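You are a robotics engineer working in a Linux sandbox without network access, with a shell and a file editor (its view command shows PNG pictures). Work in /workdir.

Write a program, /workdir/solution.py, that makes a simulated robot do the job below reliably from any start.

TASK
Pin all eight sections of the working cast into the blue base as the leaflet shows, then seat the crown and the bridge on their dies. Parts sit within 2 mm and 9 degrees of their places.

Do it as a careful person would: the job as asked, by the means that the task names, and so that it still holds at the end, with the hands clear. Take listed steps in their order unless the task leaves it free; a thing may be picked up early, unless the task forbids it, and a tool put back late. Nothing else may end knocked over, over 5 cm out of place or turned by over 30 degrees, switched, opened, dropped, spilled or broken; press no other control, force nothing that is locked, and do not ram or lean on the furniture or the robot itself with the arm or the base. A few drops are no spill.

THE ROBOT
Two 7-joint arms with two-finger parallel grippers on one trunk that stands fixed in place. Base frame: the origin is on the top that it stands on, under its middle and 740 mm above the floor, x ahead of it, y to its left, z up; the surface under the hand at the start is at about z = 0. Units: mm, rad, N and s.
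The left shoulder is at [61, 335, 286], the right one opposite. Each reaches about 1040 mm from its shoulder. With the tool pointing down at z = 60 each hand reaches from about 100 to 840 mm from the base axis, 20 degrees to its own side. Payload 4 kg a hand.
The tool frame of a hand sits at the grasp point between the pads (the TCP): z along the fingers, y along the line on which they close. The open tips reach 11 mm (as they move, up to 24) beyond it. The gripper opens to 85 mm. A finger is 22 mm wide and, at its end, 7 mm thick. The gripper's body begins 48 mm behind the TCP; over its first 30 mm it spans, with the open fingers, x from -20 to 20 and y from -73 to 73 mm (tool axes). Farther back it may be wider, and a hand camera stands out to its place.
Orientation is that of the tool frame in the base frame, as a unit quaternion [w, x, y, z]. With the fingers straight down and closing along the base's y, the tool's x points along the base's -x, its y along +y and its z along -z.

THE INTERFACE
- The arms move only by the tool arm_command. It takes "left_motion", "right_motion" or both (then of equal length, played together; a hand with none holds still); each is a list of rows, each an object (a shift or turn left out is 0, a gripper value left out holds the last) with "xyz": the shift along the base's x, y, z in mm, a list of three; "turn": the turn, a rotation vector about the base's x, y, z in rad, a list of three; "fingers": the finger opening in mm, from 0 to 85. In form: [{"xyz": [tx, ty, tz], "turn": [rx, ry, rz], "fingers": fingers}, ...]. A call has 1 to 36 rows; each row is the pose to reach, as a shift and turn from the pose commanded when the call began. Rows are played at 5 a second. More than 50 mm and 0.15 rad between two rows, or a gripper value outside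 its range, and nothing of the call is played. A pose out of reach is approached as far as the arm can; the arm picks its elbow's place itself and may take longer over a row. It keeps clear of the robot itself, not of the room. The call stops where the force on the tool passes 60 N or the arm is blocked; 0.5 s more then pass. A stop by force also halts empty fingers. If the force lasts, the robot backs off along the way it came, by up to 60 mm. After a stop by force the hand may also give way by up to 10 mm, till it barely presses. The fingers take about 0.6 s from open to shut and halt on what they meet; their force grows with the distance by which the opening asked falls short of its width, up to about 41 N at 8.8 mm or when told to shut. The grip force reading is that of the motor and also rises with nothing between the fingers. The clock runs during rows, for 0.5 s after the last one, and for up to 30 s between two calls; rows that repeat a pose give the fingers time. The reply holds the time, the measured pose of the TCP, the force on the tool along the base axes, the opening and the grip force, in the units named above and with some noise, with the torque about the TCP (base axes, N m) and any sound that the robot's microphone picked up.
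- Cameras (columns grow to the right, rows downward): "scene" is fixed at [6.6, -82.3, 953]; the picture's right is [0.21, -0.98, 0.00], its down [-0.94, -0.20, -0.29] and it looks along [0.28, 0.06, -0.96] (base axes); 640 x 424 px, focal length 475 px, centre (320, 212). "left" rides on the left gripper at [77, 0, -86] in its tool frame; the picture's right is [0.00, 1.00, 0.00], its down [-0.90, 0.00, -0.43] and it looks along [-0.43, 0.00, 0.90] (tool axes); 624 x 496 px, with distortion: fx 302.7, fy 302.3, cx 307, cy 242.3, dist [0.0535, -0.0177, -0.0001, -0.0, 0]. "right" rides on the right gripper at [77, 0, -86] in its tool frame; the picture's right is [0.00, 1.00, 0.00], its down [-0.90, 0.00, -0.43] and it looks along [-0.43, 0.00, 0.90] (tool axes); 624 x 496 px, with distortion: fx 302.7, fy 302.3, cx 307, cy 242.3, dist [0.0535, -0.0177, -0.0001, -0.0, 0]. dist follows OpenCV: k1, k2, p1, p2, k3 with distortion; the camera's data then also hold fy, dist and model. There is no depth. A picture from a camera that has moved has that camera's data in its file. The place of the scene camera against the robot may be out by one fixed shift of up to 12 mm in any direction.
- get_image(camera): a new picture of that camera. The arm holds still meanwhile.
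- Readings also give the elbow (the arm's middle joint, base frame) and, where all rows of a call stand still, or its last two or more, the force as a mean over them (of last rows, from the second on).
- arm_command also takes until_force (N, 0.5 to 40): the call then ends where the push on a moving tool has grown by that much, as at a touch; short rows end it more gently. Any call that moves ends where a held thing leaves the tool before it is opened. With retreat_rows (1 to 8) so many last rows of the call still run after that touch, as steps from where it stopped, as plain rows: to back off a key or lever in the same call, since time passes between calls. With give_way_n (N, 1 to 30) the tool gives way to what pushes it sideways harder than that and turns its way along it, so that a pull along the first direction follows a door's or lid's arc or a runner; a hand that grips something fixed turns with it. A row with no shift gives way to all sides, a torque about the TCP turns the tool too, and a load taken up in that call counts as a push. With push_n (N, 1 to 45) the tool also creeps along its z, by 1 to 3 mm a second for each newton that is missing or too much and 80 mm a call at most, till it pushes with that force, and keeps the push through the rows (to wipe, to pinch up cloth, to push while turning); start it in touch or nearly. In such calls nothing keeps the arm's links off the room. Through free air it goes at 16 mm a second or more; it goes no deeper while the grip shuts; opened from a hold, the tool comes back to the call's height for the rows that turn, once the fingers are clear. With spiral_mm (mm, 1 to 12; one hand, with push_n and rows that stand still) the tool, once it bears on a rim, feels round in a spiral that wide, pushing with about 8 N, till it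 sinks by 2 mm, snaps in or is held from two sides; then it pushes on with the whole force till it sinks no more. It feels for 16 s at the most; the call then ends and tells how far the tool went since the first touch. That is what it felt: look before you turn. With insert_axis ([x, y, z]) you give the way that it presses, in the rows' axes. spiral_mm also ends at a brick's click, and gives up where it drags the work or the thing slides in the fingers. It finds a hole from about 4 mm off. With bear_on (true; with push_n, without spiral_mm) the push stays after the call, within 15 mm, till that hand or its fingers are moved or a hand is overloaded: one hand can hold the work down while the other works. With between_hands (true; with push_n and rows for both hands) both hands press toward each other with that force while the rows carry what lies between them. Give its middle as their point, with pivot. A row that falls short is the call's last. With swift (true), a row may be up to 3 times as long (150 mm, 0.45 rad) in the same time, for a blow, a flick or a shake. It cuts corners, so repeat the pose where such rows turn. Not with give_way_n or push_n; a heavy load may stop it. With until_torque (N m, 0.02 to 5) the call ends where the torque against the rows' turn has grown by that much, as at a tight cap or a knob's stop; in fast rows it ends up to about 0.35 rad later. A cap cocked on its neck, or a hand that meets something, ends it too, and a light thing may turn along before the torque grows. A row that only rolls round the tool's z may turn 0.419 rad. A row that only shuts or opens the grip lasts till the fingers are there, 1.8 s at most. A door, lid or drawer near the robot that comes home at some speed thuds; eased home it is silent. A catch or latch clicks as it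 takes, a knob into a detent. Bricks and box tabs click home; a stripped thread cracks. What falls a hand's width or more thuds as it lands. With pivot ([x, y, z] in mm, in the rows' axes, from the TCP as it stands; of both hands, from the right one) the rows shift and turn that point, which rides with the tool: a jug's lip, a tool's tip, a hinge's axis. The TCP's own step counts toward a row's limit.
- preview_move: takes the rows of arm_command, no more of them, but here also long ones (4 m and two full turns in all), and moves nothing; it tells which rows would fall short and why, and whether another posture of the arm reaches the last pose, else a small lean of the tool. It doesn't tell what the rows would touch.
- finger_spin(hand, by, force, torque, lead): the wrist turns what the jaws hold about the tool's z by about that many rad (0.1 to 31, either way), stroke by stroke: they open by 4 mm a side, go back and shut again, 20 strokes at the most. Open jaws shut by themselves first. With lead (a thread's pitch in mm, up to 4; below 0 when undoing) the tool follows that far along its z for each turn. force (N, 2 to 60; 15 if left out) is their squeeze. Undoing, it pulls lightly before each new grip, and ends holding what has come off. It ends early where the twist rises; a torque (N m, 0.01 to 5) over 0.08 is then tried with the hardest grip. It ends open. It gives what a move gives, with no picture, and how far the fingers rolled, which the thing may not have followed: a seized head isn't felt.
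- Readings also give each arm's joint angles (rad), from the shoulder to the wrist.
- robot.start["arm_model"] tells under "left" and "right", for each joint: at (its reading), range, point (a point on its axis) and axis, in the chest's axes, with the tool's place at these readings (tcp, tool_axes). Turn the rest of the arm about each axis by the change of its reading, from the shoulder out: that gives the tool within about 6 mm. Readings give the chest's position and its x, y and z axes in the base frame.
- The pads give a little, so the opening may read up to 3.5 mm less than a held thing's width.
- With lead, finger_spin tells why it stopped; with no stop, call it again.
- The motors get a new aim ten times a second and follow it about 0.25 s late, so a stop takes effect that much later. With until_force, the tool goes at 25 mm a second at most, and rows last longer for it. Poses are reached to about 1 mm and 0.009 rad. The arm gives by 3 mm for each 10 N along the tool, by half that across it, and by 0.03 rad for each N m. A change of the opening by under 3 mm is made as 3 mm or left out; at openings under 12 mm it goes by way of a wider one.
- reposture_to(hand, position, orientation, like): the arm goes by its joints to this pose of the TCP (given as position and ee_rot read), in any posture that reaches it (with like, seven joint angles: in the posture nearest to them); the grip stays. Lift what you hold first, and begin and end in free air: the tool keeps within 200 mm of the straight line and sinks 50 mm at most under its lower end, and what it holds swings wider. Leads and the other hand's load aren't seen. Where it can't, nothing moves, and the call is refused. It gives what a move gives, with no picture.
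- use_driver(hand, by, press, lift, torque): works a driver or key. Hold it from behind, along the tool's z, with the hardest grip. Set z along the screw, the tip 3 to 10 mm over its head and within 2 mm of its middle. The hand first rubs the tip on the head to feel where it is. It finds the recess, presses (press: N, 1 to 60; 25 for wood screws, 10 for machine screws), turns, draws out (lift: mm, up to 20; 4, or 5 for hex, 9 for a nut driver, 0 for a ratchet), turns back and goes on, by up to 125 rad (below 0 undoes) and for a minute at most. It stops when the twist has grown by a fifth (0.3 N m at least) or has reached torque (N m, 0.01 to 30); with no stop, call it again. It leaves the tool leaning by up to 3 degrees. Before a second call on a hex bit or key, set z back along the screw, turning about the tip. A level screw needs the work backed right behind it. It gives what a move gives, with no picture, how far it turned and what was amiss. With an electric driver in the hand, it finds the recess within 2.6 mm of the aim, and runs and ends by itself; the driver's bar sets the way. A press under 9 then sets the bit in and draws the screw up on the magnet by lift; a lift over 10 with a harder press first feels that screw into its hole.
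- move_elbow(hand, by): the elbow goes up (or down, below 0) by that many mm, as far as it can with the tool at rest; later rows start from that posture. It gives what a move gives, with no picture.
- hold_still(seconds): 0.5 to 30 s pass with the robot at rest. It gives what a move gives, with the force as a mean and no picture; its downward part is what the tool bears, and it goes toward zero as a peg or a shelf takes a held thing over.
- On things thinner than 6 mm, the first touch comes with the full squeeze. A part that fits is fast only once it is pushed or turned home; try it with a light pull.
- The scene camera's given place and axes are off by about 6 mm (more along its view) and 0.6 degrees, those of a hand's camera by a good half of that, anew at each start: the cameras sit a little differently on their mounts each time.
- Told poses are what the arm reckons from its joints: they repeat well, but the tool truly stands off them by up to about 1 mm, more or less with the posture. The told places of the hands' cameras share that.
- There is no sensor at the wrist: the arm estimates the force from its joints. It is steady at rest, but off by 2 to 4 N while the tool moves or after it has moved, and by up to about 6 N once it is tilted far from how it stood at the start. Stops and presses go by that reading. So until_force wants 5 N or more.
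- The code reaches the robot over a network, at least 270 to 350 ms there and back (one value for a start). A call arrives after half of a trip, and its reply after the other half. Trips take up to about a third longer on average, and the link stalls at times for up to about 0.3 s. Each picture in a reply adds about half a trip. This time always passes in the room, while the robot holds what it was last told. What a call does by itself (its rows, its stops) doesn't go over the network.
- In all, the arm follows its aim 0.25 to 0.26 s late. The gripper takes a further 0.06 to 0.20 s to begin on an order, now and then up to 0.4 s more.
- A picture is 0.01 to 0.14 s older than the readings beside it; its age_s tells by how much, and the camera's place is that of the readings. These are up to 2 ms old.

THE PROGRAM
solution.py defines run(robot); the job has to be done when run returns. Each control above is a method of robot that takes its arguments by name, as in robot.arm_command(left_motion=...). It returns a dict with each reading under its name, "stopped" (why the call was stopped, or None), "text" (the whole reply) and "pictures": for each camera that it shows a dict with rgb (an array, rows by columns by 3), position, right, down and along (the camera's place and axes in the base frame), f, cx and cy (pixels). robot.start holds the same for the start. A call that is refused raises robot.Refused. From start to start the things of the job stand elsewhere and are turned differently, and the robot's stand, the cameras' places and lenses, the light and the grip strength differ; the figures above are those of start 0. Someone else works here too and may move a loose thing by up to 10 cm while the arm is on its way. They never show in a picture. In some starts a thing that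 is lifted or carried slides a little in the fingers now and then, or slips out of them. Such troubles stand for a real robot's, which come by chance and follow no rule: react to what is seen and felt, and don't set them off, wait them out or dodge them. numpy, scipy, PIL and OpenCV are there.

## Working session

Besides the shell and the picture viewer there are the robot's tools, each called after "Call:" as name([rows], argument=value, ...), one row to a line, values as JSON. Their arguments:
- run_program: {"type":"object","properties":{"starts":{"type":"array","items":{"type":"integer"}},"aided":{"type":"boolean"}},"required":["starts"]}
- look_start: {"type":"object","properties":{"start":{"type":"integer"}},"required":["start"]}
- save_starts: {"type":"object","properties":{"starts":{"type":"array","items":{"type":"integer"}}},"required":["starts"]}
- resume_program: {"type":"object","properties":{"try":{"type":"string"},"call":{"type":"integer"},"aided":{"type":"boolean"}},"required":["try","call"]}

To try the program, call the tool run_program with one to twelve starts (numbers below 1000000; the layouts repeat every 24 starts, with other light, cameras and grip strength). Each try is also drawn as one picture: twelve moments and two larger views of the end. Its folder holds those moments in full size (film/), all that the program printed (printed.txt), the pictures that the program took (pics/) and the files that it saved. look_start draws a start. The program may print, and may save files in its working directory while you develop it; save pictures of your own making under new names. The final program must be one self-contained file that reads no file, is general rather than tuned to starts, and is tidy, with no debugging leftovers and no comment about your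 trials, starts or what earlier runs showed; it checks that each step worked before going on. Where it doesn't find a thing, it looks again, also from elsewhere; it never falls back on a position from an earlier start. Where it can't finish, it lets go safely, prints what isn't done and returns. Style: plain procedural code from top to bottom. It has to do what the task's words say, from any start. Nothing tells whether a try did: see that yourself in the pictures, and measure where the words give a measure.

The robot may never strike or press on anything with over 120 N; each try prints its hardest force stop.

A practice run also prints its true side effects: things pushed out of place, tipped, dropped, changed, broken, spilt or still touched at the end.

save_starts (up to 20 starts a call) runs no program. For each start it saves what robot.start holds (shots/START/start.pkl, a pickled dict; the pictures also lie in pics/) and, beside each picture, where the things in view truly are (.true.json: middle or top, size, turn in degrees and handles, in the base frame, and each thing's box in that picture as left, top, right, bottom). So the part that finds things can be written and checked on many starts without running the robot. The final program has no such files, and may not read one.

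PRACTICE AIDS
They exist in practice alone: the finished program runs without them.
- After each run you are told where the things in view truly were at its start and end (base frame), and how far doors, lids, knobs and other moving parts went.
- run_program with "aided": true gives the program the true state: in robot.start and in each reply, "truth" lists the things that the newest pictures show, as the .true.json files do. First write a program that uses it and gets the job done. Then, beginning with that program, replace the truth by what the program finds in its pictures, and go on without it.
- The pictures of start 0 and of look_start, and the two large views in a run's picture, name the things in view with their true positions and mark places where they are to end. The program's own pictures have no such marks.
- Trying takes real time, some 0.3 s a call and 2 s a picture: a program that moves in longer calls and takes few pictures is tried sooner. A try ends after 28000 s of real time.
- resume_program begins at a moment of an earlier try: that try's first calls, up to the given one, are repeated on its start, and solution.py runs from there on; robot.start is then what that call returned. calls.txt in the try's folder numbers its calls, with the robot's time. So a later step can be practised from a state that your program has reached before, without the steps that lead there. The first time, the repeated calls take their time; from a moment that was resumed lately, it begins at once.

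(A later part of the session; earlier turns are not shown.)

View /workdir/v/scenes0.png

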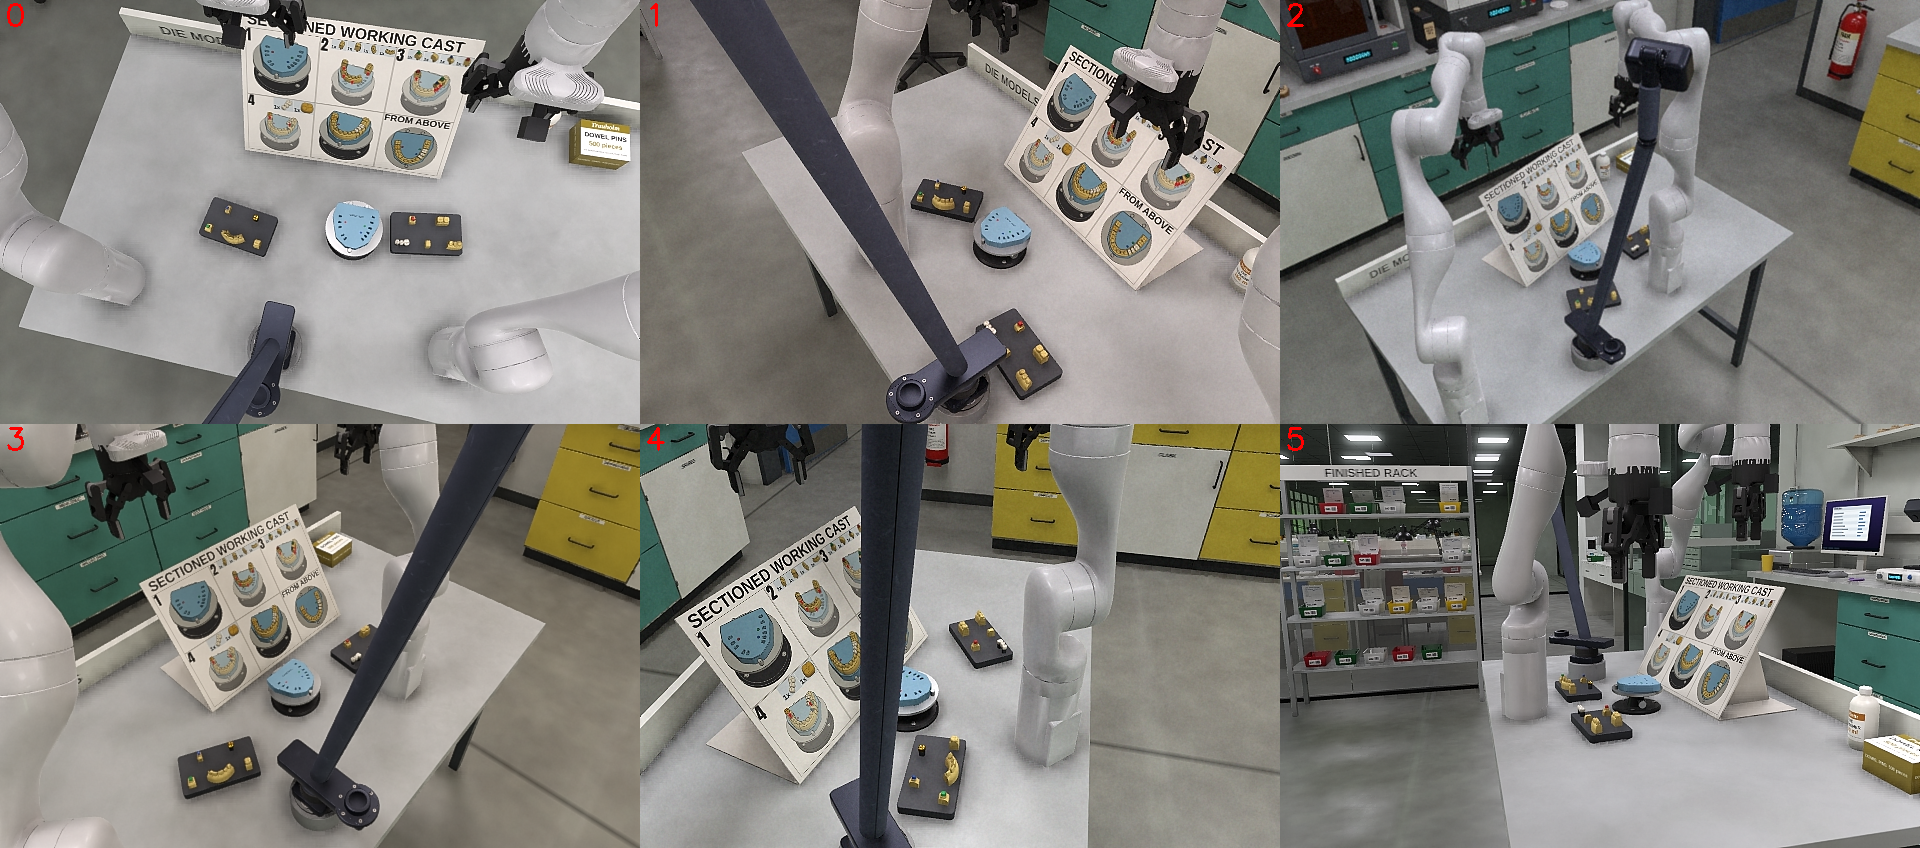

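View /workdir/v/scenes1.png

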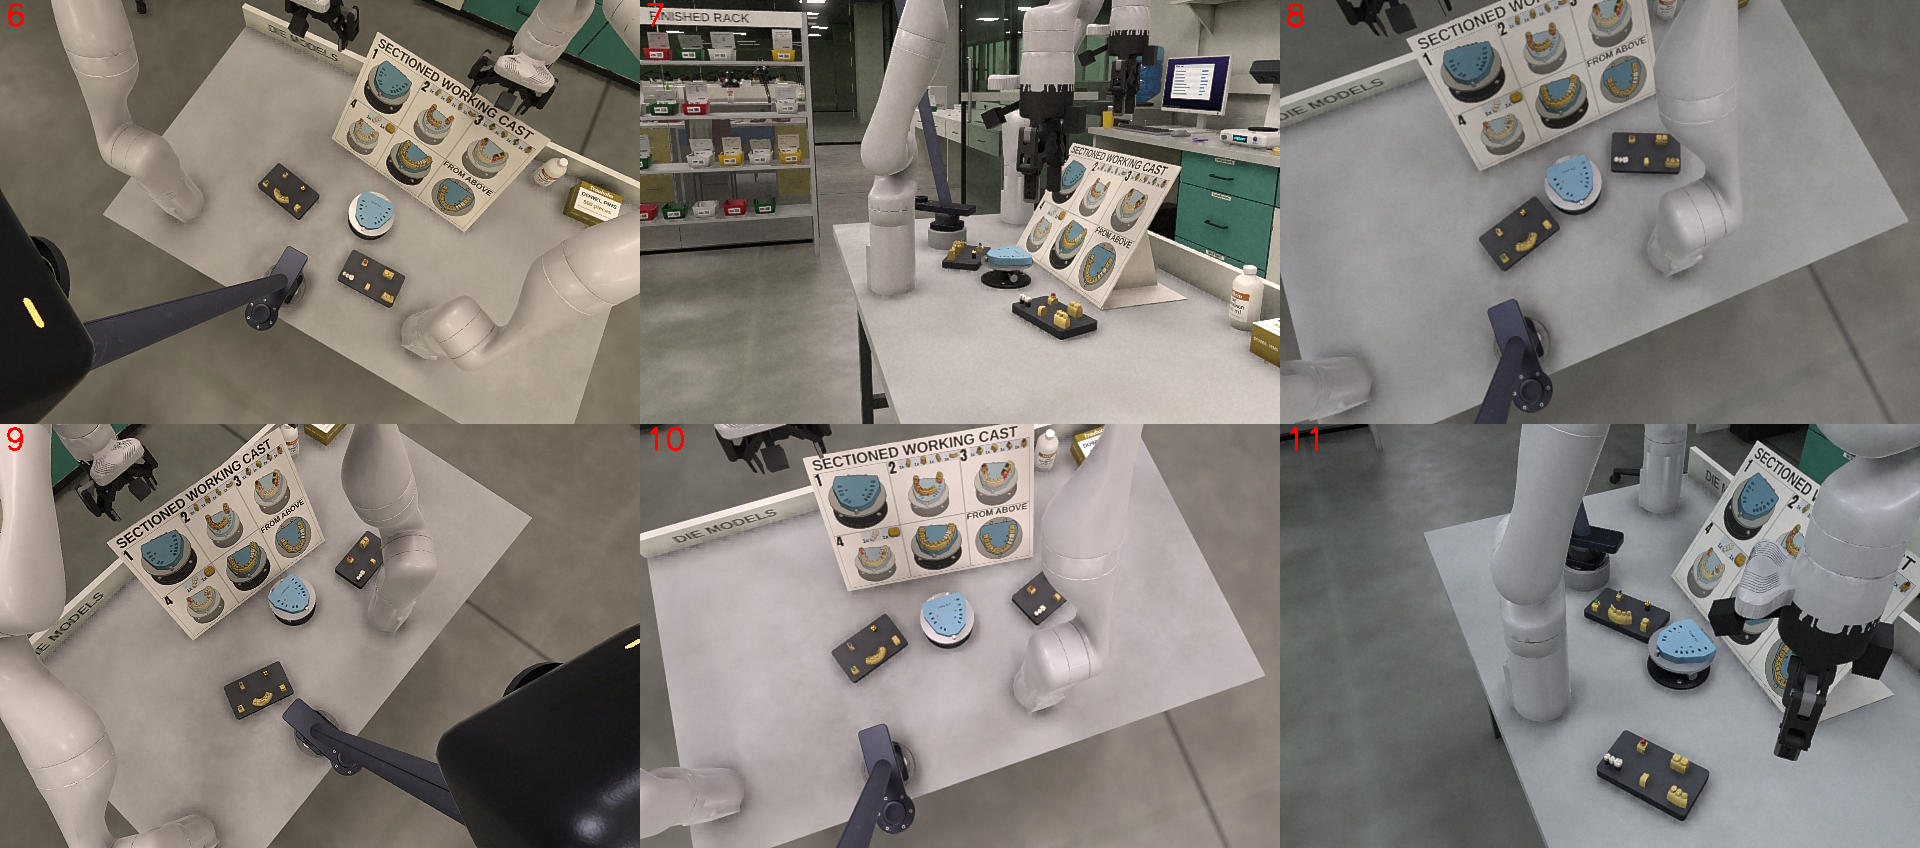

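View /workdir/v/scenes2.png

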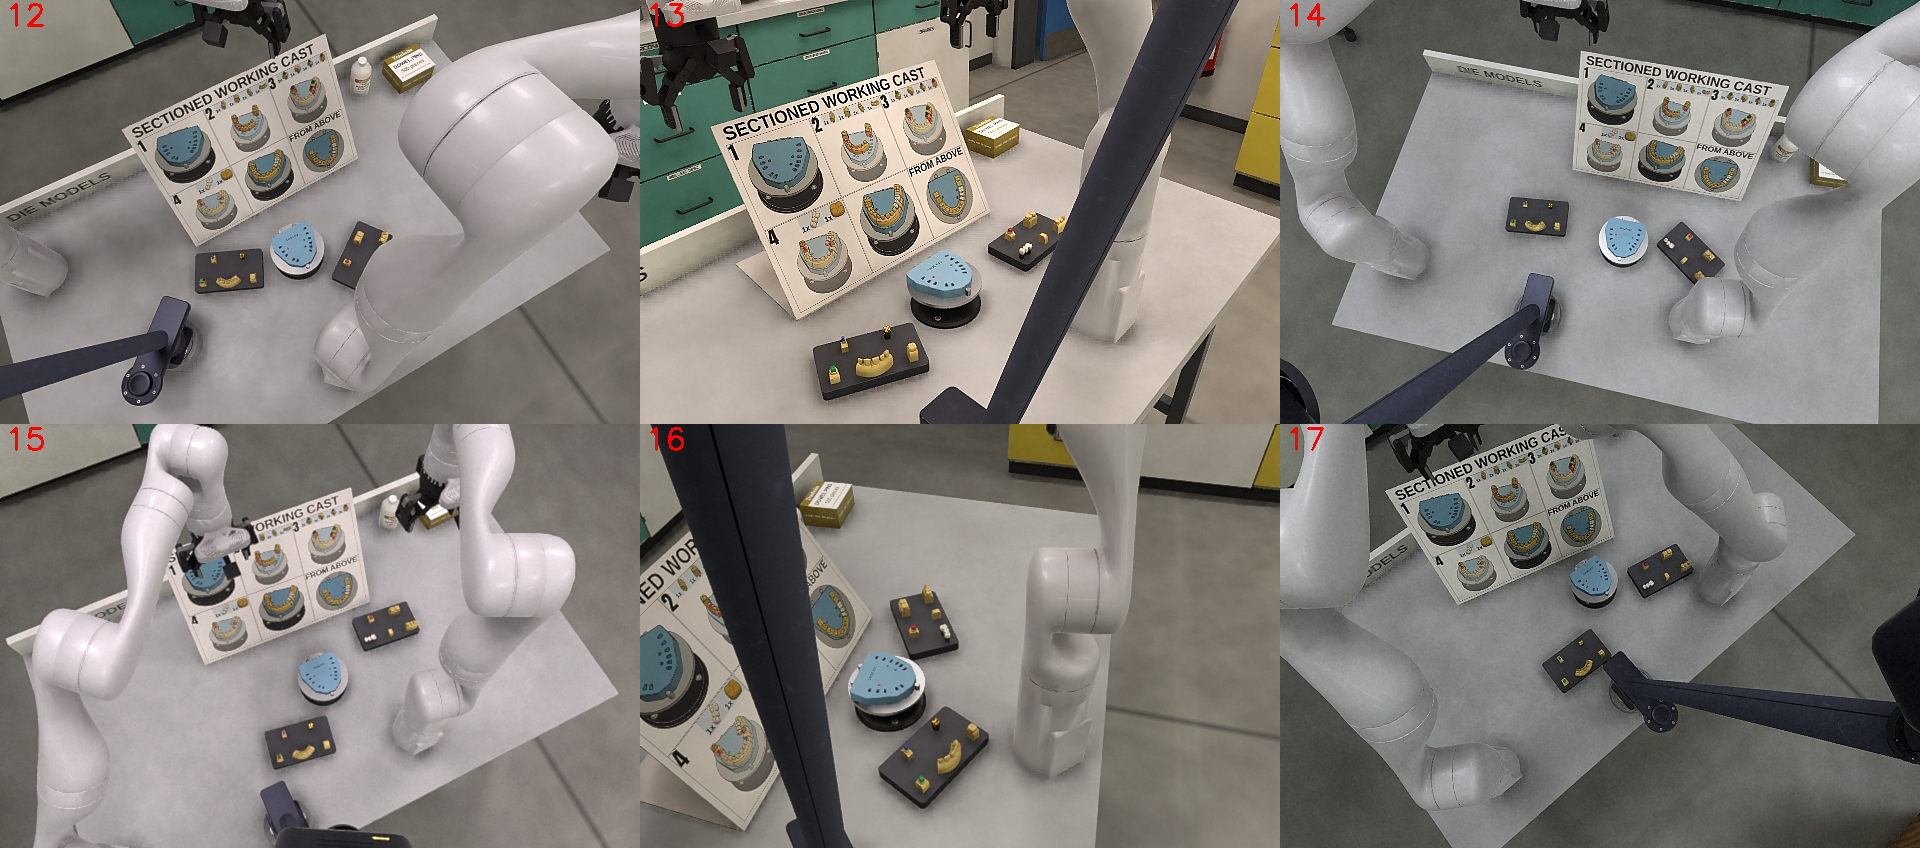

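View /workdir/v/scenes3.png

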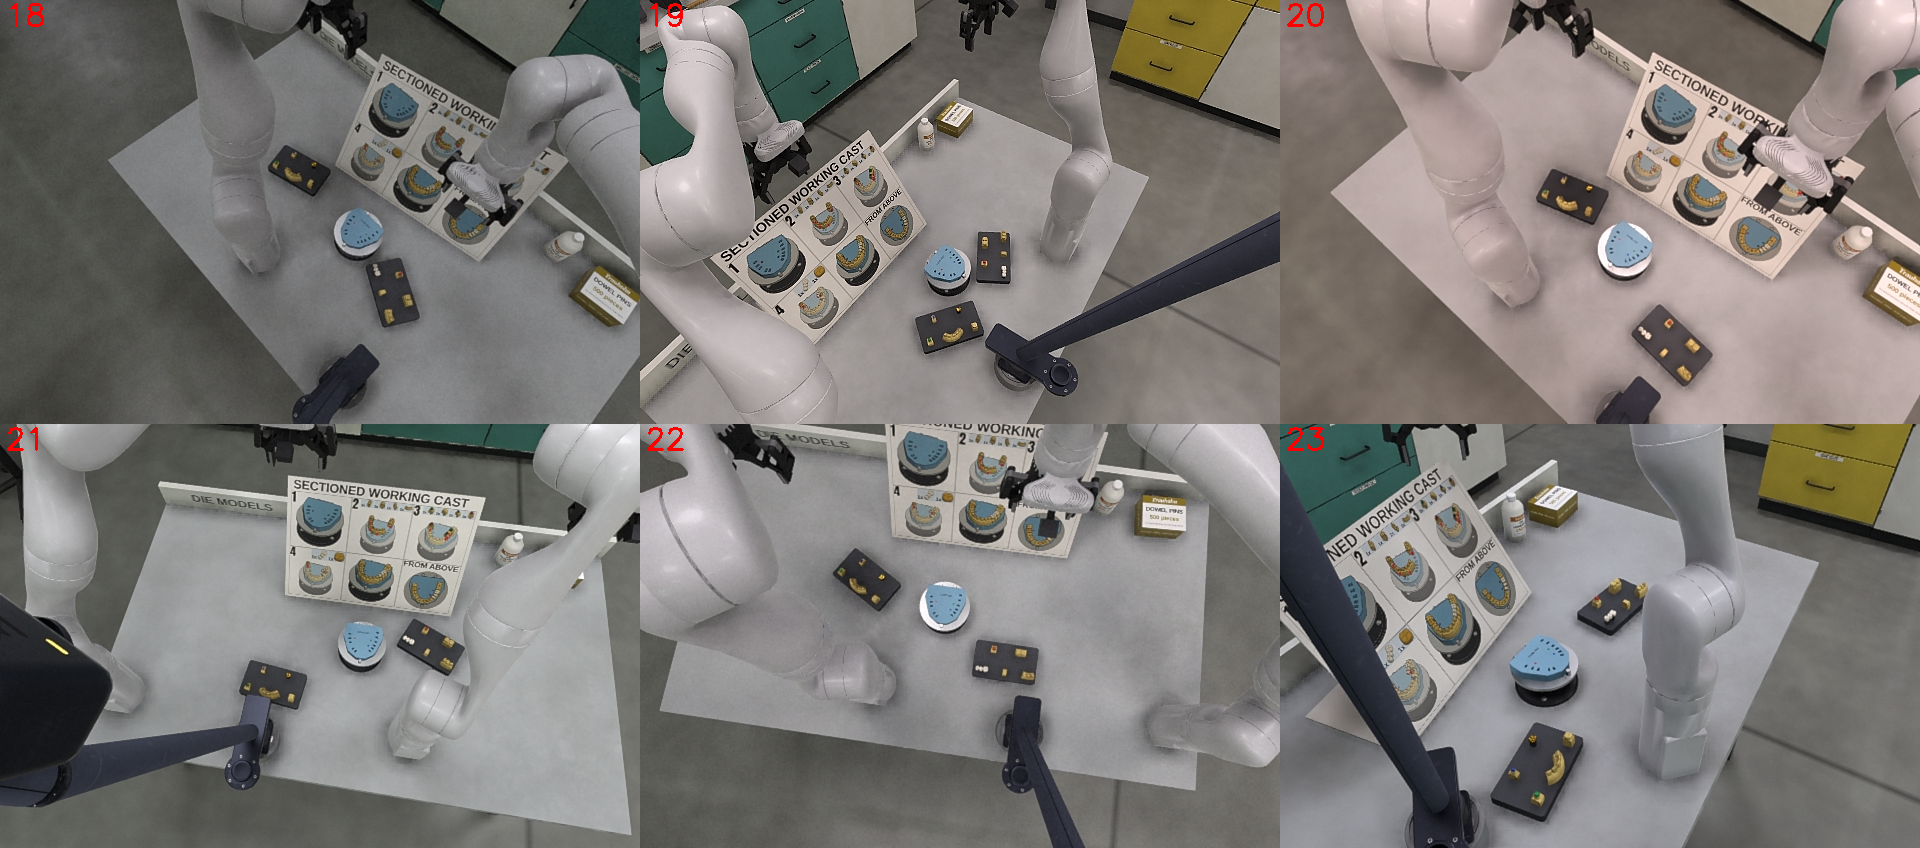

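```bash
cd /workdir; python3 - <<'E'
import json,numpy as np
for s in range(24):
    T={}
    for c in('scene','left','right'):
        for x in json.load(open(f'shots/{s}/pics/000_{c}.true.json'))['things']:
            T[(x['name'],tuple(x['centre']))]=x
    print('---',s)
    for x in T.values():
        if s<3 or x['name'] not in ('green-tipped die','single molar section','blue-tipped die','toothless section','three-tooth section','red-tipped die','two-molar section','die hardener bottle'):
            print('  ',{k:v for k,v in x.items() if k!='box'})
E
```

```text
--- 0
   {'name': 'green-tipped die', 'centre': [195.0, 184.0, 23.0], 'size': [12.0, 15.0, 32.0], 'yaw': -97.0, 'tilt': 0, 'foot_top_z': [7.0, 39.0]}
   {'name': 'incisor section', 'centre': [186.0, 132.0, 26.0], 'size': [49.0, 22.0, 37.0], 'yaw': -97.0, 'tilt': 0, 'foot_top_z': [7.0, 44.0]}
   {'name': 'single molar section', 'centre': [183.0, 80.0, 24.0], 'size': [11.0, 15.0, 34.0], 'yaw': -97.0, 'tilt': 0, 'foot_top_z': [7.0, 41.0]}
   {'name': 'blue-tipped die', 'centre': [240.0, 156.0, 23.0], 'size': [9.0, 15.0, 32.0], 'yaw': -97.0, 'tilt': 0, 'foot_top_z': [7.0, 39.0]}
   {'name': 'zirconia bridge', 'centre': [246.0, -199.0, 32.0], 'size': [28.0, 13.0, 9.0], 'yaw': -80.0, 'tilt': 0, 'foot_top_z': [28.0, 37.0]}
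   {'name': 'toothless section', 'centre': [254.0, -249.0, 20.0], 'size': [8.0, 15.0, 26.0], 'yaw': -80.0, 'tilt': 0, 'foot_top_z': [7.0, 33.0]}
   {'name': 'three-tooth section', 'centre': [263.0, -300.0, 26.0], 'size': [28.0, 16.0, 37.0], 'yaw': -80.0, 'tilt': 0, 'foot_top_z': [7.0, 44.0]}
   {'name': 'red-tipped die', 'centre': [296.0, -211.0, 23.0], 'size': [12.0, 15.0, 32.0], 'yaw': -80.0, 'tilt': 0, 'foot_top_z': [7.0, 39.0]}
   {'name': 'two-molar section', 'centre': [306.0, -270.0, 24.0], 'size': [23.0, 15.0, 34.0], 'yaw': -80.0, 'tilt': 0, 'foot_top_z': [7.0, 41.0]}
   {'name': 'leaflet', 'centre': [489.0, -43.0, 133.0], 'size': [420.0, 193.0, 265.0], 'yaw': -87.0, 'tilt': 0, 'foot_top_z': [0.0, 265.0]}
   {'name': 'die holder', 'centre': [278.0, -245.0, 17.0], 'size': [142.0, 84.0, 33.0], 'yaw': -80.0, 'tilt': 0, 'foot_top_z': [0.0, 33.0]}
   {'name': 'die holder', 'centre': [213.0, 129.0, 17.0], 'size': [142.0, 84.0, 33.0], 'yaw': -97.0, 'tilt': 0, 'foot_top_z': [0.0, 33.0]}
   {'name': 'die hardener bottle', 'centre': [562.0, -440.0, 55.0], 'size': [48.0, 46.0, 110.0], 'yaw': -96.0, 'tilt': 0, 'foot_top_z': [0.0, 110.0]}
--- 1
   {'name': 'green-tipped die', 'centre': [185.0, 392.0, 23.0], 'size': [12.0, 15.0, 32.0], 'yaw': -54.0, 'tilt': 0, 'foot_top_z': [7.0, 39.0]}
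   {'name': 'incisor section', 'centre': [213.0, 348.0, 26.0], 'size': [49.0, 22.0, 37.0], 'yaw': -54.0, 'tilt': 0, 'foot_top_z': [7.0, 44.0]}
   {'name': 'single molar section', 'centre': [246.0, 308.0, 24.0], 'size': [11.0, 15.0, 34.0], 'yaw': -54.0, 'tilt': 0, 'foot_top_z': [7.0, 41.0]}
   {'name': 'blue-tipped die', 'centre': [237.0, 403.0, 23.0], 'size': [9.0, 15.0, 32.0], 'yaw': -54.0, 'tilt': 0, 'foot_top_z': [7.0, 39.0]}
   {'name': 'metal crown', 'centre': [272.0, 354.0, 32.0], 'size': [11.0, 11.0, 8.0], 'yaw': -54.0, 'tilt': 0, 'foot_top_z': [28.0, 36.0]}
   {'name': 'zirconia bridge', 'centre': [105.0, 54.0, 32.0], 'size': [28.0, 13.0, 9.0], 'yaw': -96.0, 'tilt': 0, 'foot_top_z': [28.0, 37.0]}
   {'name': 'three-tooth section', 'centre': [94.0, -49.0, 26.0], 'size': [28.0, 16.0, 37.0], 'yaw': -96.0, 'tilt': 0, 'foot_top_z': [7.0, 44.0]}
   {'name': 'red-tipped die', 'centre': [150.0, 28.0, 23.0], 'size': [12.0, 15.0, 32.0], 'yaw': -96.0, 'tilt': 0, 'foot_top_z': [7.0, 39.0]}
   {'name': 'two-molar section', 'centre': [144.0, -32.0, 24.0], 'size': [23.0, 15.0, 34.0], 'yaw': -96.0, 'tilt': 0, 'foot_top_z': [7.0, 41.0]}
   {'name': 'leaflet', 'centre': [495.0, 172.0, 133.0], 'size': [420.0, 193.0, 265.0], 'yaw': -94.0, 'tilt': 0, 'foot_top_z': [0.0, 265.0]}
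   {'name': 'die holder', 'centre': [235.0, 365.0, 17.0], 'size': [142.0, 84.0, 33.0], 'yaw': -54.0, 'tilt': 0, 'foot_top_z': [0.0, 33.0]}
   {'name': 'die hardener bottle', 'centre': [562.0, -140.0, 55.0], 'size': [48.0, 46.0, 110.0], 'yaw': -96.0, 'tilt': 0, 'foot_top_z': [0.0, 110.0]}
   {'name': 'die holder', 'centre': [123.0, 1.0, 17.0], 'size': [142.0, 84.0, 33.0], 'yaw': -96.0, 'tilt': 0, 'foot_top_z': [0.0, 33.0]}
--- 2
   {'name': 'green-tipped die', 'centre': [140.0, -73.0, 23.0], 'size': [12.0, 15.0, 32.0], 'yaw': -115.0, 'tilt': 0, 'foot_top_z': [7.0, 39.0]}
   {'name': 'single molar section', 'centre': [95.0, -167.0, 24.0], 'size': [11.0, 15.0, 34.0], 'yaw': -115.0, 'tilt': 0, 'foot_top_z': [7.0, 41.0]}
   {'name': 'blue-tipped die', 'centre': [174.0, -114.0, 23.0], 'size': [9.0, 15.0, 32.0], 'yaw': -115.0, 'tilt': 0, 'foot_top_z': [7.0, 39.0]}
   {'name': 'zirconia bridge', 'centre': [194.0, -345.0, 32.0], 'size': [28.0, 13.0, 9.0], 'yaw': -91.0, 'tilt': 0, 'foot_top_z': [28.0, 37.0]}
   {'name': 'toothless section', 'centre': [192.0, -396.0, 20.0], 'size': [8.0, 15.0, 26.0], 'yaw': -91.0, 'tilt': 0, 'foot_top_z': [7.0, 33.0]}
   {'name': 'three-tooth section', 'centre': [191.0, -448.0, 26.0], 'size': [28.0, 16.0, 37.0], 'yaw': -91.0, 'tilt': 0, 'foot_top_z': [7.0, 44.0]}
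   {'name': 'red-tipped die', 'centre': [241.0, -367.0, 23.0], 'size': [12.0, 15.0, 32.0], 'yaw': -91.0, 'tilt': 0, 'foot_top_z': [7.0, 39.0]}
   {'name': 'two-molar section', 'centre': [240.0, -427.0, 24.0], 'size': [23.0, 15.0, 34.0], 'yaw': -91.0, 'tilt': 0, 'foot_top_z': [7.0, 41.0]}
   {'name': 'leaflet', 'centre': [435.0, -204.0, 133.0], 'size': [420.0, 193.0, 265.0], 'yaw': -80.0, 'tilt': 0, 'foot_top_z': [0.0, 265.0]}
   {'name': 'die holder', 'centre': [217.0, -396.0, 17.0], 'size': [142.0, 84.0, 33.0], 'yaw': -91.0, 'tilt': 0, 'foot_top_z': [0.0, 33.0]}
   {'name': 'die hardener bottle', 'centre': [562.0, -540.0, 55.0], 'size': [48.0, 46.0, 110.0], 'yaw': -96.0, 'tilt': 0, 'foot_top_z': [0.0, 110.0]}
   {'name': 'dowel pins box', 'centre': [542.0, -670.0, 25.0], 'size': [100.0, 80.0, 50.0], 'yaw': -87.0, 'tilt': 0, 'foot_top_z': [0.0, 50.0]}
--- 3
   {'name': 'incisor section', 'centre': [163.0, 84.0, 26.0], 'size': [49.0, 22.0, 37.0], 'yaw': -119.0, 'tilt': 0, 'foot_top_z': [7.0, 44.0]}
   {'name': 'metal crown', 'centre': [193.0, 34.0, 32.0], 'size': [11.0, 11.0, 8.0], 'yaw': -119.0, 'tilt': 0, 'foot_top_z': [28.0, 36.0]}
   {'name': 'zirconia bridge', 'centre': [156.0, -306.0, 32.0], 'size': [28.0, 13.0, 9.0], 'yaw': -95.0, 'tilt': 0, 'foot_top_z': [28.0, 37.0]}
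   {'name': 'dowel pins box', 'centre': [492.0, -620.0, 25.0], 'size': [100.0, 80.0, 50.0], 'yaw': -87.0, 'tilt': 0, 'foot_top_z': [0.0, 50.0]}
   {'name': 'leaflet', 'centre': [393.0, -213.0, 133.0], 'size': [420.0, 193.0, 265.0], 'yaw': -91.0, 'tilt': 0, 'foot_top_z': [0.0, 265.0]}
--- 4
   {'name': 'incisor section', 'centre': [75.0, -160.0, 26.0], 'size': [49.0, 22.0, 37.0], 'yaw': -41.0, 'tilt': 0, 'foot_top_z': [7.0, 44.0]}
   {'name': 'metal crown', 'centre': [131.0, -141.0, 32.0], 'size': [11.0, 11.0, 8.0], 'yaw': -41.0, 'tilt': 0, 'foot_top_z': [28.0, 36.0]}
   {'name': 'zirconia bridge', 'centre': [280.0, -409.0, 32.0], 'size': [28.0, 13.0, 9.0], 'yaw': -10.0, 'tilt': 0, 'foot_top_z': [28.0, 37.0]}
   {'name': 'leaflet', 'centre': [383.0, -87.0, 133.0], 'size': [420.0, 193.0, 265.0], 'yaw': -58.0, 'tilt': 0, 'foot_top_z': [0.0, 265.0]}
   {'name': 'die holder', 'centre': [335.0, -394.0, 17.0], 'size': [142.0, 84.0, 33.0], 'yaw': -10.0, 'tilt': 0, 'foot_top_z': [0.0, 33.0]}
--- 5
   {'name': 'incisor section', 'centre': [51.0, -168.0, 26.0], 'size': [49.0, 22.0, 37.0], 'yaw': -42.0, 'tilt': 0, 'foot_top_z': [7.0, 44.0]}
   {'name': 'zirconia bridge', 'centre': [199.0, -327.0, 32.0], 'size': [28.0, 13.0, 9.0], 'yaw': -40.0, 'tilt': 0, 'foot_top_z': [28.0, 37.0]}
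   {'name': 'leaflet', 'centre': [332.0, 23.0, 133.0], 'size': [420.0, 193.0, 265.0], 'yaw': -38.0, 'tilt': 0, 'foot_top_z': [0.0, 265.0]}
   {'name': 'die holder', 'centre': [254.0, -342.0, 17.0], 'size': [142.0, 84.0, 33.0], 'yaw': -40.0, 'tilt': 0, 'foot_top_z': [0.0, 33.0]}
--- 6
   {'name': 'incisor section', 'centre': [186.0, 120.0, 26.0], 'size': [49.0, 22.0, 37.0], 'yaw': -101.0, 'tilt': 0, 'foot_top_z': [7.0, 44.0]}
   {'name': 'zirconia bridge', 'centre': [91.0, -121.0, 32.0], 'size': [28.0, 13.0, 9.0], 'yaw': -89.0, 'tilt': 0, 'foot_top_z': [28.0, 37.0]}
   {'name': 'leaflet', 'centre': [461.0, -131.0, 133.0], 'size': [420.0, 193.0, 265.0], 'yaw': -99.0, 'tilt': 0, 'foot_top_z': [0.0, 265.0]}
   {'name': 'die holder', 'centre': [213.0, 115.0, 17.0], 'size': [142.0, 84.0, 33.0], 'yaw': -101.0, 'tilt': 0, 'foot_top_z': [0.0, 33.0]}
   {'name': 'dowel pins box', 'centre': [542.0, -570.0, 25.0], 'size': [100.0, 80.0, 50.0], 'yaw': -87.0, 'tilt': 0, 'foot_top_z': [0.0, 50.0]}
--- 7
   {'name': 'incisor section', 'centre': [84.0, -104.0, 26.0], 'size': [49.0, 22.0, 37.0], 'yaw': -77.0, 'tilt': 0, 'foot_top_z': [7.0, 44.0]}
   {'name': 'zirconia bridge', 'centre': [352.0, -330.0, 32.0], 'size': [28.0, 13.0, 9.0], 'yaw': -31.0, 'tilt': 0, 'foot_top_z': [28.0, 37.0]}
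   {'name': 'leaflet', 'centre': [388.0, -32.0, 133.0], 'size': [420.0, 193.0, 265.0], 'yaw': -45.0, 'tilt': 0, 'foot_top_z': [0.0, 265.0]}
   {'name': 'die holder', 'centre': [408.0, -336.0, 17.0], 'size': [142.0, 84.0, 33.0], 'yaw': -31.0, 'tilt': 0, 'foot_top_z': [0.0, 33.0]}
--- 8
   {'name': 'incisor section', 'centre': [176.0, -73.0, 26.0], 'size': [49.0, 22.0, 37.0], 'yaw': -73.0, 'tilt': 0, 'foot_top_z': [7.0, 44.0]}
   {'name': 'metal crown', 'centre': [234.0, -87.0, 32.0], 'size': [11.0, 11.0, 8.0], 'yaw': -73.0, 'tilt': 0, 'foot_top_z': [28.0, 36.0]}
   {'name': 'zirconia bridge', 'centre': [262.0, -308.0, 32.0], 'size': [28.0, 13.0, 9.0], 'yaw': -114.0, 'tilt': 0, 'foot_top_z': [28.0, 37.0]}
   {'name': 'dowel pins box', 'centre': [542.0, -670.0, 25.0], 'size': [100.0, 80.0, 50.0], 'yaw': -87.0, 'tilt': 0, 'foot_top_z': [0.0, 50.0]}
   {'name': 'leaflet', 'centre': [466.0, -237.0, 133.0], 'size': [420.0, 193.0, 265.0], 'yaw': -87.0, 'tilt': 0, 'foot_top_z': [0.0, 265.0]}
   {'name': 'die holder', 'centre': [263.0, -364.0, 17.0], 'size': [142.0, 84.0, 33.0], 'yaw': -114.0, 'tilt': 0, 'foot_top_z': [0.0, 33.0]}
   {'name': 'die holder', 'centre': [202.0, -65.0, 17.0], 'size': [142.0, 84.0, 33.0], 'yaw': -73.0, 'tilt': 0, 'foot_top_z': [0.0, 33.0]}
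--- 9
   {'name': 'incisor section', 'centre': [143.0, 23.0, 26.0], 'size': [49.0, 22.0, 37.0], 'yaw': -113.0, 'tilt': 0, 'foot_top_z': [7.0, 44.0]}
   {'name': 'zirconia bridge', 'centre': [166.0, -358.0, 32.0], 'size': [28.0, 13.0, 9.0], 'yaw': -87.0, 'tilt': 0, 'foot_top_z': [28.0, 37.0]}
   {'name': 'leaflet', 'centre': [434.0, -195.0, 133.0], 'size': [420.0, 193.0, 265.0], 'yaw': -99.0, 'tilt': 0, 'foot_top_z': [0.0, 265.0]}
   {'name': 'die holder', 'centre': [192.0, -407.0, 17.0], 'size': [142.0, 84.0, 33.0], 'yaw': -87.0, 'tilt': 0, 'foot_top_z': [0.0, 33.0]}
   {'name': 'dowel pins box', 'centre': [542.0, -670.0, 25.0], 'size': [100.0, 80.0, 50.0], 'yaw': -87.0, 'tilt': 0, 'foot_top_z': [0.0, 50.0]}
--- 10
   {'name': 'incisor section', 'centre': [222.0, -36.0, 26.0], 'size': [49.0, 22.0, 37.0], 'yaw': -71.0, 'tilt': 0, 'foot_top_z': [7.0, 44.0]}
   {'name': 'metal crown', 'centre': [280.0, -47.0, 32.0], 'size': [11.0, 11.0, 8.0], 'yaw': -71.0, 'tilt': 0, 'foot_top_z': [28.0, 36.0]}
   {'name': 'zirconia bridge', 'centre': [207.0, -392.0, 32.0], 'size': [28.0, 13.0, 9.0], 'yaw': -68.0, 'tilt': 0, 'foot_top_z': [28.0, 37.0]}
   {'name': 'dowel pins box', 'centre': [542.0, -670.0, 25.0], 'size': [100.0, 80.0, 50.0], 'yaw': -87.0, 'tilt': 0, 'foot_top_z': [0.0, 50.0]}
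   {'name': 'leaflet', 'centre': [460.0, -234.0, 133.0], 'size': [420.0, 193.0, 265.0], 'yaw': -97.0, 'tilt': 0, 'foot_top_z': [0.0, 265.0]}
   {'name': 'die holder', 'centre': [248.0, -430.0, 17.0], 'size': [142.0, 84.0, 33.0], 'yaw': -68.0, 'tilt': 0, 'foot_top_z': [0.0, 33.0]}
   {'name': 'die holder', 'centre': [248.0, -27.0, 17.0], 'size': [142.0, 84.0, 33.0], 'yaw': -71.0, 'tilt': 0, 'foot_top_z': [0.0, 33.0]}
--- 11
   {'name': 'incisor section', 'centre': [117.0, -119.0, 26.0], 'size': [49.0, 22.0, 37.0], 'yaw': -12.0, 'tilt': 0, 'foot_top_z': [7.0, 44.0]}
   {'name': 'metal crown', 'centre': [156.0, -75.0, 32.0], 'size': [11.0, 11.0, 8.0], 'yaw': -12.0, 'tilt': 0, 'foot_top_z': [28.0, 36.0]}
   {'name': 'zirconia bridge', 'centre': [215.0, -420.0, 32.0], 'size': [28.0, 13.0, 9.0], 'yaw': -11.0, 'tilt': 0, 'foot_top_z': [28.0, 37.0]}
   {'name': 'leaflet', 'centre': [379.0, -29.0, 133.0], 'size': [420.0, 193.0, 265.0], 'yaw': -47.0, 'tilt': 0, 'foot_top_z': [0.0, 265.0]}
   {'name': 'die holder', 'centre': [270.0, -406.0, 17.0], 'size': [142.0, 84.0, 33.0], 'yaw': -11.0, 'tilt': 0, 'foot_top_z': [0.0, 33.0]}
--- 12
   {'name': 'incisor section', 'centre': [145.0, -59.0, 26.0], 'size': [49.0, 22.0, 37.0], 'yaw': -69.0, 'tilt': 0, 'foot_top_z': [7.0, 44.0]}
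   {'name': 'zirconia bridge', 'centre': [223.0, -327.0, 32.0], 'size': [28.0, 13.0, 9.0], 'yaw': -9.0, 'tilt': 0, 'foot_top_z': [28.0, 37.0]}
   {'name': 'leaflet', 'centre': [422.0, -30.0, 133.0], 'size': [420.0, 193.0, 265.0], 'yaw': -43.0, 'tilt': 0, 'foot_top_z': [0.0, 265.0]}
   {'name': 'die holder', 'centre': [277.0, -312.0, 17.0], 'size': [142.0, 84.0, 33.0], 'yaw': -9.0, 'tilt': 0, 'foot_top_z': [0.0, 33.0]}
--- 13
   {'name': 'incisor section', 'centre': [215.0, -32.0, 26.0], 'size': [49.0, 22.0, 37.0], 'yaw': -117.0, 'tilt': 0, 'foot_top_z': [7.0, 44.0]}
   {'name': 'metal crown', 'centre': [247.0, -82.0, 32.0], 'size': [11.0, 11.0, 8.0], 'yaw': -117.0, 'tilt': 0, 'foot_top_z': [28.0, 36.0]}
   {'name': 'zirconia bridge', 'centre': [219.0, -362.0, 32.0], 'size': [28.0, 13.0, 9.0], 'yaw': -89.0, 'tilt': 0, 'foot_top_z': [28.0, 37.0]}
   {'name': 'leaflet', 'centre': [467.0, -238.0, 133.0], 'size': [420.0, 193.0, 265.0], 'yaw': -93.0, 'tilt': 0, 'foot_top_z': [0.0, 265.0]}
   {'name': 'dowel pins box', 'centre': [542.0, -670.0, 25.0], 'size': [100.0, 80.0, 50.0], 'yaw': -87.0, 'tilt': 0, 'foot_top_z': [0.0, 50.0]}
   {'name': 'die holder', 'centre': [244.0, -413.0, 17.0], 'size': [142.0, 84.0, 33.0], 'yaw': -89.0, 'tilt': 0, 'foot_top_z': [0.0, 33.0]}
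   {'name': 'die holder', 'centre': [240.0, -44.0, 17.0], 'size': [142.0, 84.0, 33.0], 'yaw': -117.0, 'tilt': 0, 'foot_top_z': [0.0, 33.0]}
--- 14
   {'name': 'incisor section', 'centre': [194.0, 58.0, 26.0], 'size': [49.0, 22.0, 37.0], 'yaw': -83.0, 'tilt': 0, 'foot_top_z': [7.0, 44.0]}
   {'name': 'zirconia bridge', 'centre': [217.0, -253.0, 32.0], 'size': [28.0, 13.0, 9.0], 'yaw': -126.0, 'tilt': 0, 'foot_top_z': [28.0, 37.0]}
   {'name': 'dowel pins box', 'centre': [492.0, -620.0, 25.0], 'size': [100.0, 80.0, 50.0], 'yaw': -87.0, 'tilt': 0, 'foot_top_z': [0.0, 50.0]}
   {'name': 'leaflet', 'centre': [458.0, -199.0, 133.0], 'size': [420.0, 193.0, 265.0], 'yaw': -89.0, 'tilt': 0, 'foot_top_z': [0.0, 265.0]}
   {'name': 'die holder', 'centre': [221.0, 62.0, 17.0], 'size': [142.0, 84.0, 33.0], 'yaw': -83.0, 'tilt': 0, 'foot_top_z': [0.0, 33.0]}
   {'name': 'die holder', 'centre': [207.0, -309.0, 17.0], 'size': [142.0, 84.0, 33.0], 'yaw': -126.0, 'tilt': 0, 'foot_top_z': [0.0, 33.0]}
--- 15
   {'name': 'incisor section', 'centre': [119.0, -90.0, 26.0], 'size': [49.0, 22.0, 37.0], 'yaw': -100.0, 'tilt': 0, 'foot_top_z': [7.0, 44.0]}
   {'name': 'zirconia bridge', 'centre': [289.0, -341.0, 32.0], 'size': [28.0, 13.0, 9.0], 'yaw': -96.0, 'tilt': 0, 'foot_top_z': [28.0, 37.0]}
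   {'name': 'leaflet', 'centre': [490.0, -189.0, 133.0], 'size': [420.0, 193.0, 265.0], 'yaw': -93.0, 'tilt': 0, 'foot_top_z': [0.0, 265.0]}
   {'name': 'die holder', 'centre': [308.0, -395.0, 17.0], 'size': [142.0, 84.0, 33.0], 'yaw': -96.0, 'tilt': 0, 'foot_top_z': [0.0, 33.0]}
   {'name': 'die holder', 'centre': [146.0, -95.0, 17.0], 'size': [142.0, 84.0, 33.0], 'yaw': -100.0, 'tilt': 0, 'foot_top_z': [0.0, 33.0]}
   {'name': 'dowel pins box', 'centre': [542.0, -670.0, 25.0], 'size': [100.0, 80.0, 50.0], 'yaw': -87.0, 'tilt': 0, 'foot_top_z': [0.0, 50.0]}
--- 16
   {'name': 'incisor section', 'centre': [99.0, -196.0, 26.0], 'size': [49.0, 22.0, 37.0], 'yaw': -71.0, 'tilt': 0, 'foot_top_z': [7.0, 44.0]}
   {'name': 'metal crown', 'centre': [157.0, -207.0, 32.0], 'size': [11.0, 11.0, 8.0], 'yaw': -71.0, 'tilt': 0, 'foot_top_z': [28.0, 36.0]}
   {'name': 'zirconia bridge', 'centre': [310.0, -313.0, 32.0], 'size': [28.0, 13.0, 9.0], 'yaw': -13.0, 'tilt': 0, 'foot_top_z': [28.0, 37.0]}
   {'name': 'leaflet', 'centre': [367.0, -19.0, 133.0], 'size': [420.0, 193.0, 265.0], 'yaw': -48.0, 'tilt': 0, 'foot_top_z': [0.0, 265.0]}
   {'name': 'die holder', 'centre': [365.0, -301.0, 17.0], 'size': [142.0, 84.0, 33.0], 'yaw': -13.0, 'tilt': 0, 'foot_top_z': [0.0, 33.0]}
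--- 17
   {'name': 'incisor section', 'centre': [106.0, 49.0, 26.0], 'size': [49.0, 22.0, 37.0], 'yaw': -92.0, 'tilt': 0, 'foot_top_z': [7.0, 44.0]}
   {'name': 'zirconia bridge', 'centre': [162.0, -194.0, 32.0], 'size': [28.0, 13.0, 9.0], 'yaw': -101.0, 'tilt': 0, 'foot_top_z': [28.0, 37.0]}
   {'name': 'leaflet', 'centre': [465.0, -47.0, 133.0], 'size': [420.0, 193.0, 265.0], 'yaw': -105.0, 'tilt': 0, 'foot_top_z': [0.0, 265.0]}
   {'name': 'dowel pins box', 'centre': [542.0, -570.0, 25.0], 'size': [100.0, 80.0, 50.0], 'yaw': -87.0, 'tilt': 0, 'foot_top_z': [0.0, 50.0]}
   {'name': 'die holder', 'centre': [176.0, -249.0, 17.0], 'size': [142.0, 84.0, 33.0], 'yaw': -101.0, 'tilt': 0, 'foot_top_z': [0.0, 33.0]}
--- 18
   {'name': 'incisor section', 'centre': [245.0, 423.0, 26.0], 'size': [49.0, 22.0, 37.0], 'yaw': -76.0, 'tilt': 0, 'foot_top_z': [7.0, 44.0]}
   {'name': 'metal crown', 'centre': [302.0, 406.0, 32.0], 'size': [11.0, 11.0, 8.0], 'yaw': -76.0, 'tilt': 0, 'foot_top_z': [28.0, 36.0]}
   {'name': 'zirconia bridge', 'centre': [220.0, 112.0, 32.0], 'size': [28.0, 13.0, 9.0], 'yaw': -120.0, 'tilt': 0, 'foot_top_z': [28.0, 37.0]}
   {'name': 'leaflet', 'centre': [477.0, 187.0, 133.0], 'size': [420.0, 193.0, 265.0], 'yaw': -81.0, 'tilt': 0, 'foot_top_z': [0.0, 265.0]}
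   {'name': 'die holder', 'centre': [215.0, 56.0, 17.0], 'size': [142.0, 84.0, 33.0], 'yaw': -120.0, 'tilt': 0, 'foot_top_z': [0.0, 33.0]}
   {'name': 'die holder', 'centre': [271.0, 430.0, 17.0], 'size': [142.0, 84.0, 33.0], 'yaw': -76.0, 'tilt': 0, 'foot_top_z': [0.0, 33.0]}
   {'name': 'dowel pins box', 'centre': [542.0, -270.0, 25.0], 'size': [100.0, 80.0, 50.0], 'yaw': -87.0, 'tilt': 0, 'foot_top_z': [0.0, 50.0]}
--- 19
   {'name': 'incisor section', 'centre': [151.0, 25.0, 26.0], 'size': [49.0, 22.0, 37.0], 'yaw': -129.0, 'tilt': 0, 'foot_top_z': [7.0, 44.0]}
   {'name': 'zirconia bridge', 'centre': [134.0, -173.0, 32.0], 'size': [28.0, 13.0, 9.0], 'yaw': -60.0, 'tilt': 0, 'foot_top_z': [28.0, 37.0]}
   {'name': 'leaflet', 'centre': [491.0, 9.0, 133.0], 'size': [420.0, 193.0, 265.0], 'yaw': -93.0, 'tilt': 0, 'foot_top_z': [0.0, 265.0]}
   {'name': 'dowel pins box', 'centre': [542.0, -570.0, 25.0], 'size': [100.0, 80.0, 50.0], 'yaw': -87.0, 'tilt': 0, 'foot_top_z': [0.0, 50.0]}
--- 20
   {'name': 'incisor section', 'centre': [252.0, 366.0, 26.0], 'size': [49.0, 22.0, 37.0], 'yaw': -73.0, 'tilt': 0, 'foot_top_z': [7.0, 44.0]}
   {'name': 'metal crown', 'centre': [309.0, 352.0, 32.0], 'size': [11.0, 11.0, 8.0], 'yaw': -73.0, 'tilt': 0, 'foot_top_z': [28.0, 36.0]}
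   {'name': 'zirconia bridge', 'centre': [148.0, 65.0, 32.0], 'size': [28.0, 13.0, 9.0], 'yaw': -94.0, 'tilt': 0, 'foot_top_z': [28.0, 37.0]}
   {'name': 'leaflet', 'centre': [484.0, 153.0, 133.0], 'size': [420.0, 193.0, 265.0], 'yaw': -85.0, 'tilt': 0, 'foot_top_z': [0.0, 265.0]}
   {'name': 'die holder', 'centre': [277.0, 373.0, 17.0], 'size': [142.0, 84.0, 33.0], 'yaw': -73.0, 'tilt': 0, 'foot_top_z': [0.0, 33.0]}
   {'name': 'die holder', 'centre': [168.0, 13.0, 17.0], 'size': [142.0, 84.0, 33.0], 'yaw': -94.0, 'tilt': 0, 'foot_top_z': [0.0, 33.0]}
--- 21
   {'name': 'incisor section', 'centre': [104.0, -7.0, 26.0], 'size': [49.0, 22.0, 37.0], 'yaw': -97.0, 'tilt': 0, 'foot_top_z': [7.0, 44.0]}
   {'name': 'zirconia bridge', 'centre': [282.0, -308.0, 32.0], 'size': [28.0, 13.0, 9.0], 'yaw': -115.0, 'tilt': 0, 'foot_top_z': [28.0, 37.0]}
   {'name': 'dowel pins box', 'centre': [542.0, -670.0, 25.0], 'size': [100.0, 80.0, 50.0], 'yaw': -87.0, 'tilt': 0, 'foot_top_z': [0.0, 50.0]}
   {'name': 'leaflet', 'centre': [468.0, -200.0, 133.0], 'size': [420.0, 193.0, 265.0], 'yaw': -90.0, 'tilt': 0, 'foot_top_z': [0.0, 265.0]}
   {'name': 'die holder', 'centre': [282.0, -365.0, 17.0], 'size': [142.0, 84.0, 33.0], 'yaw': -115.0, 'tilt': 0, 'foot_top_z': [0.0, 33.0]}
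--- 22
   {'name': 'incisor section', 'centre': [272.0, 405.0, 26.0], 'size': [49.0, 22.0, 37.0], 'yaw': -121.0, 'tilt': 0, 'foot_top_z': [7.0, 44.0]}
   {'name': 'metal crown', 'centre': [300.0, 354.0, 32.0], 'size': [11.0, 11.0, 8.0], 'yaw': -121.0, 'tilt': 0, 'foot_top_z': [28.0, 36.0]}
   {'name': 'zirconia bridge', 'centre': [125.0, 99.0, 32.0], 'size': [28.0, 13.0, 9.0], 'yaw': -90.0, 'tilt': 0, 'foot_top_z': [28.0, 37.0]}
   {'name': 'leaflet', 'centre': [510.0, 144.0, 133.0], 'size': [420.0, 193.0, 265.0], 'yaw': -89.0, 'tilt': 0, 'foot_top_z': [0.0, 265.0]}
   {'name': 'die holder', 'centre': [295.0, 392.0, 17.0], 'size': [142.0, 84.0, 33.0], 'yaw': -121.0, 'tilt': 0, 'foot_top_z': [0.0, 33.0]}
   {'name': 'die holder', 'centre': [149.0, 48.0, 17.0], 'size': [142.0, 84.0, 33.0], 'yaw': -90.0, 'tilt': 0, 'foot_top_z': [0.0, 33.0]}
--- 23
   {'name': 'incisor section', 'centre': [58.0, -155.0, 26.0], 'size': [49.0, 22.0, 37.0], 'yaw': -37.0, 'tilt': 0, 'foot_top_z': [7.0, 44.0]}
   {'name': 'metal crown', 'centre': [112.0, -132.0, 32.0], 'size': [11.0, 11.0, 8.0], 'yaw': -37.0, 'tilt': 0, 'foot_top_z': [28.0, 36.0]}
   {'name': 'zirconia bridge', 'centre': [353.0, -320.0, 32.0], 'size': [28.0, 13.0, 9.0], 'yaw': -53.0, 'tilt': 0, 'foot_top_z': [28.0, 37.0]}
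   {'name': 'leaflet', 'centre': [381.0, 7.0, 133.0], 'size': [420.0, 193.0, 265.0], 'yaw': -37.0, 'tilt': 0, 'foot_top_z': [0.0, 265.0]}
   {'name': 'die holder', 'centre': [403.0, -346.0, 17.0], 'size': [142.0, 84.0, 33.0], 'yaw': -53.0, 'tilt': 0, 'foot_top_z': [0.0, 33.0]}
   {'name': 'dowel pins box', 'centre': [786.0, -303.0, 25.0], 'size': [100.0, 80.0, 50.0], 'yaw': -42.0, 'tilt': 0, 'foot_top_z': [0.0, 50.0]}
```

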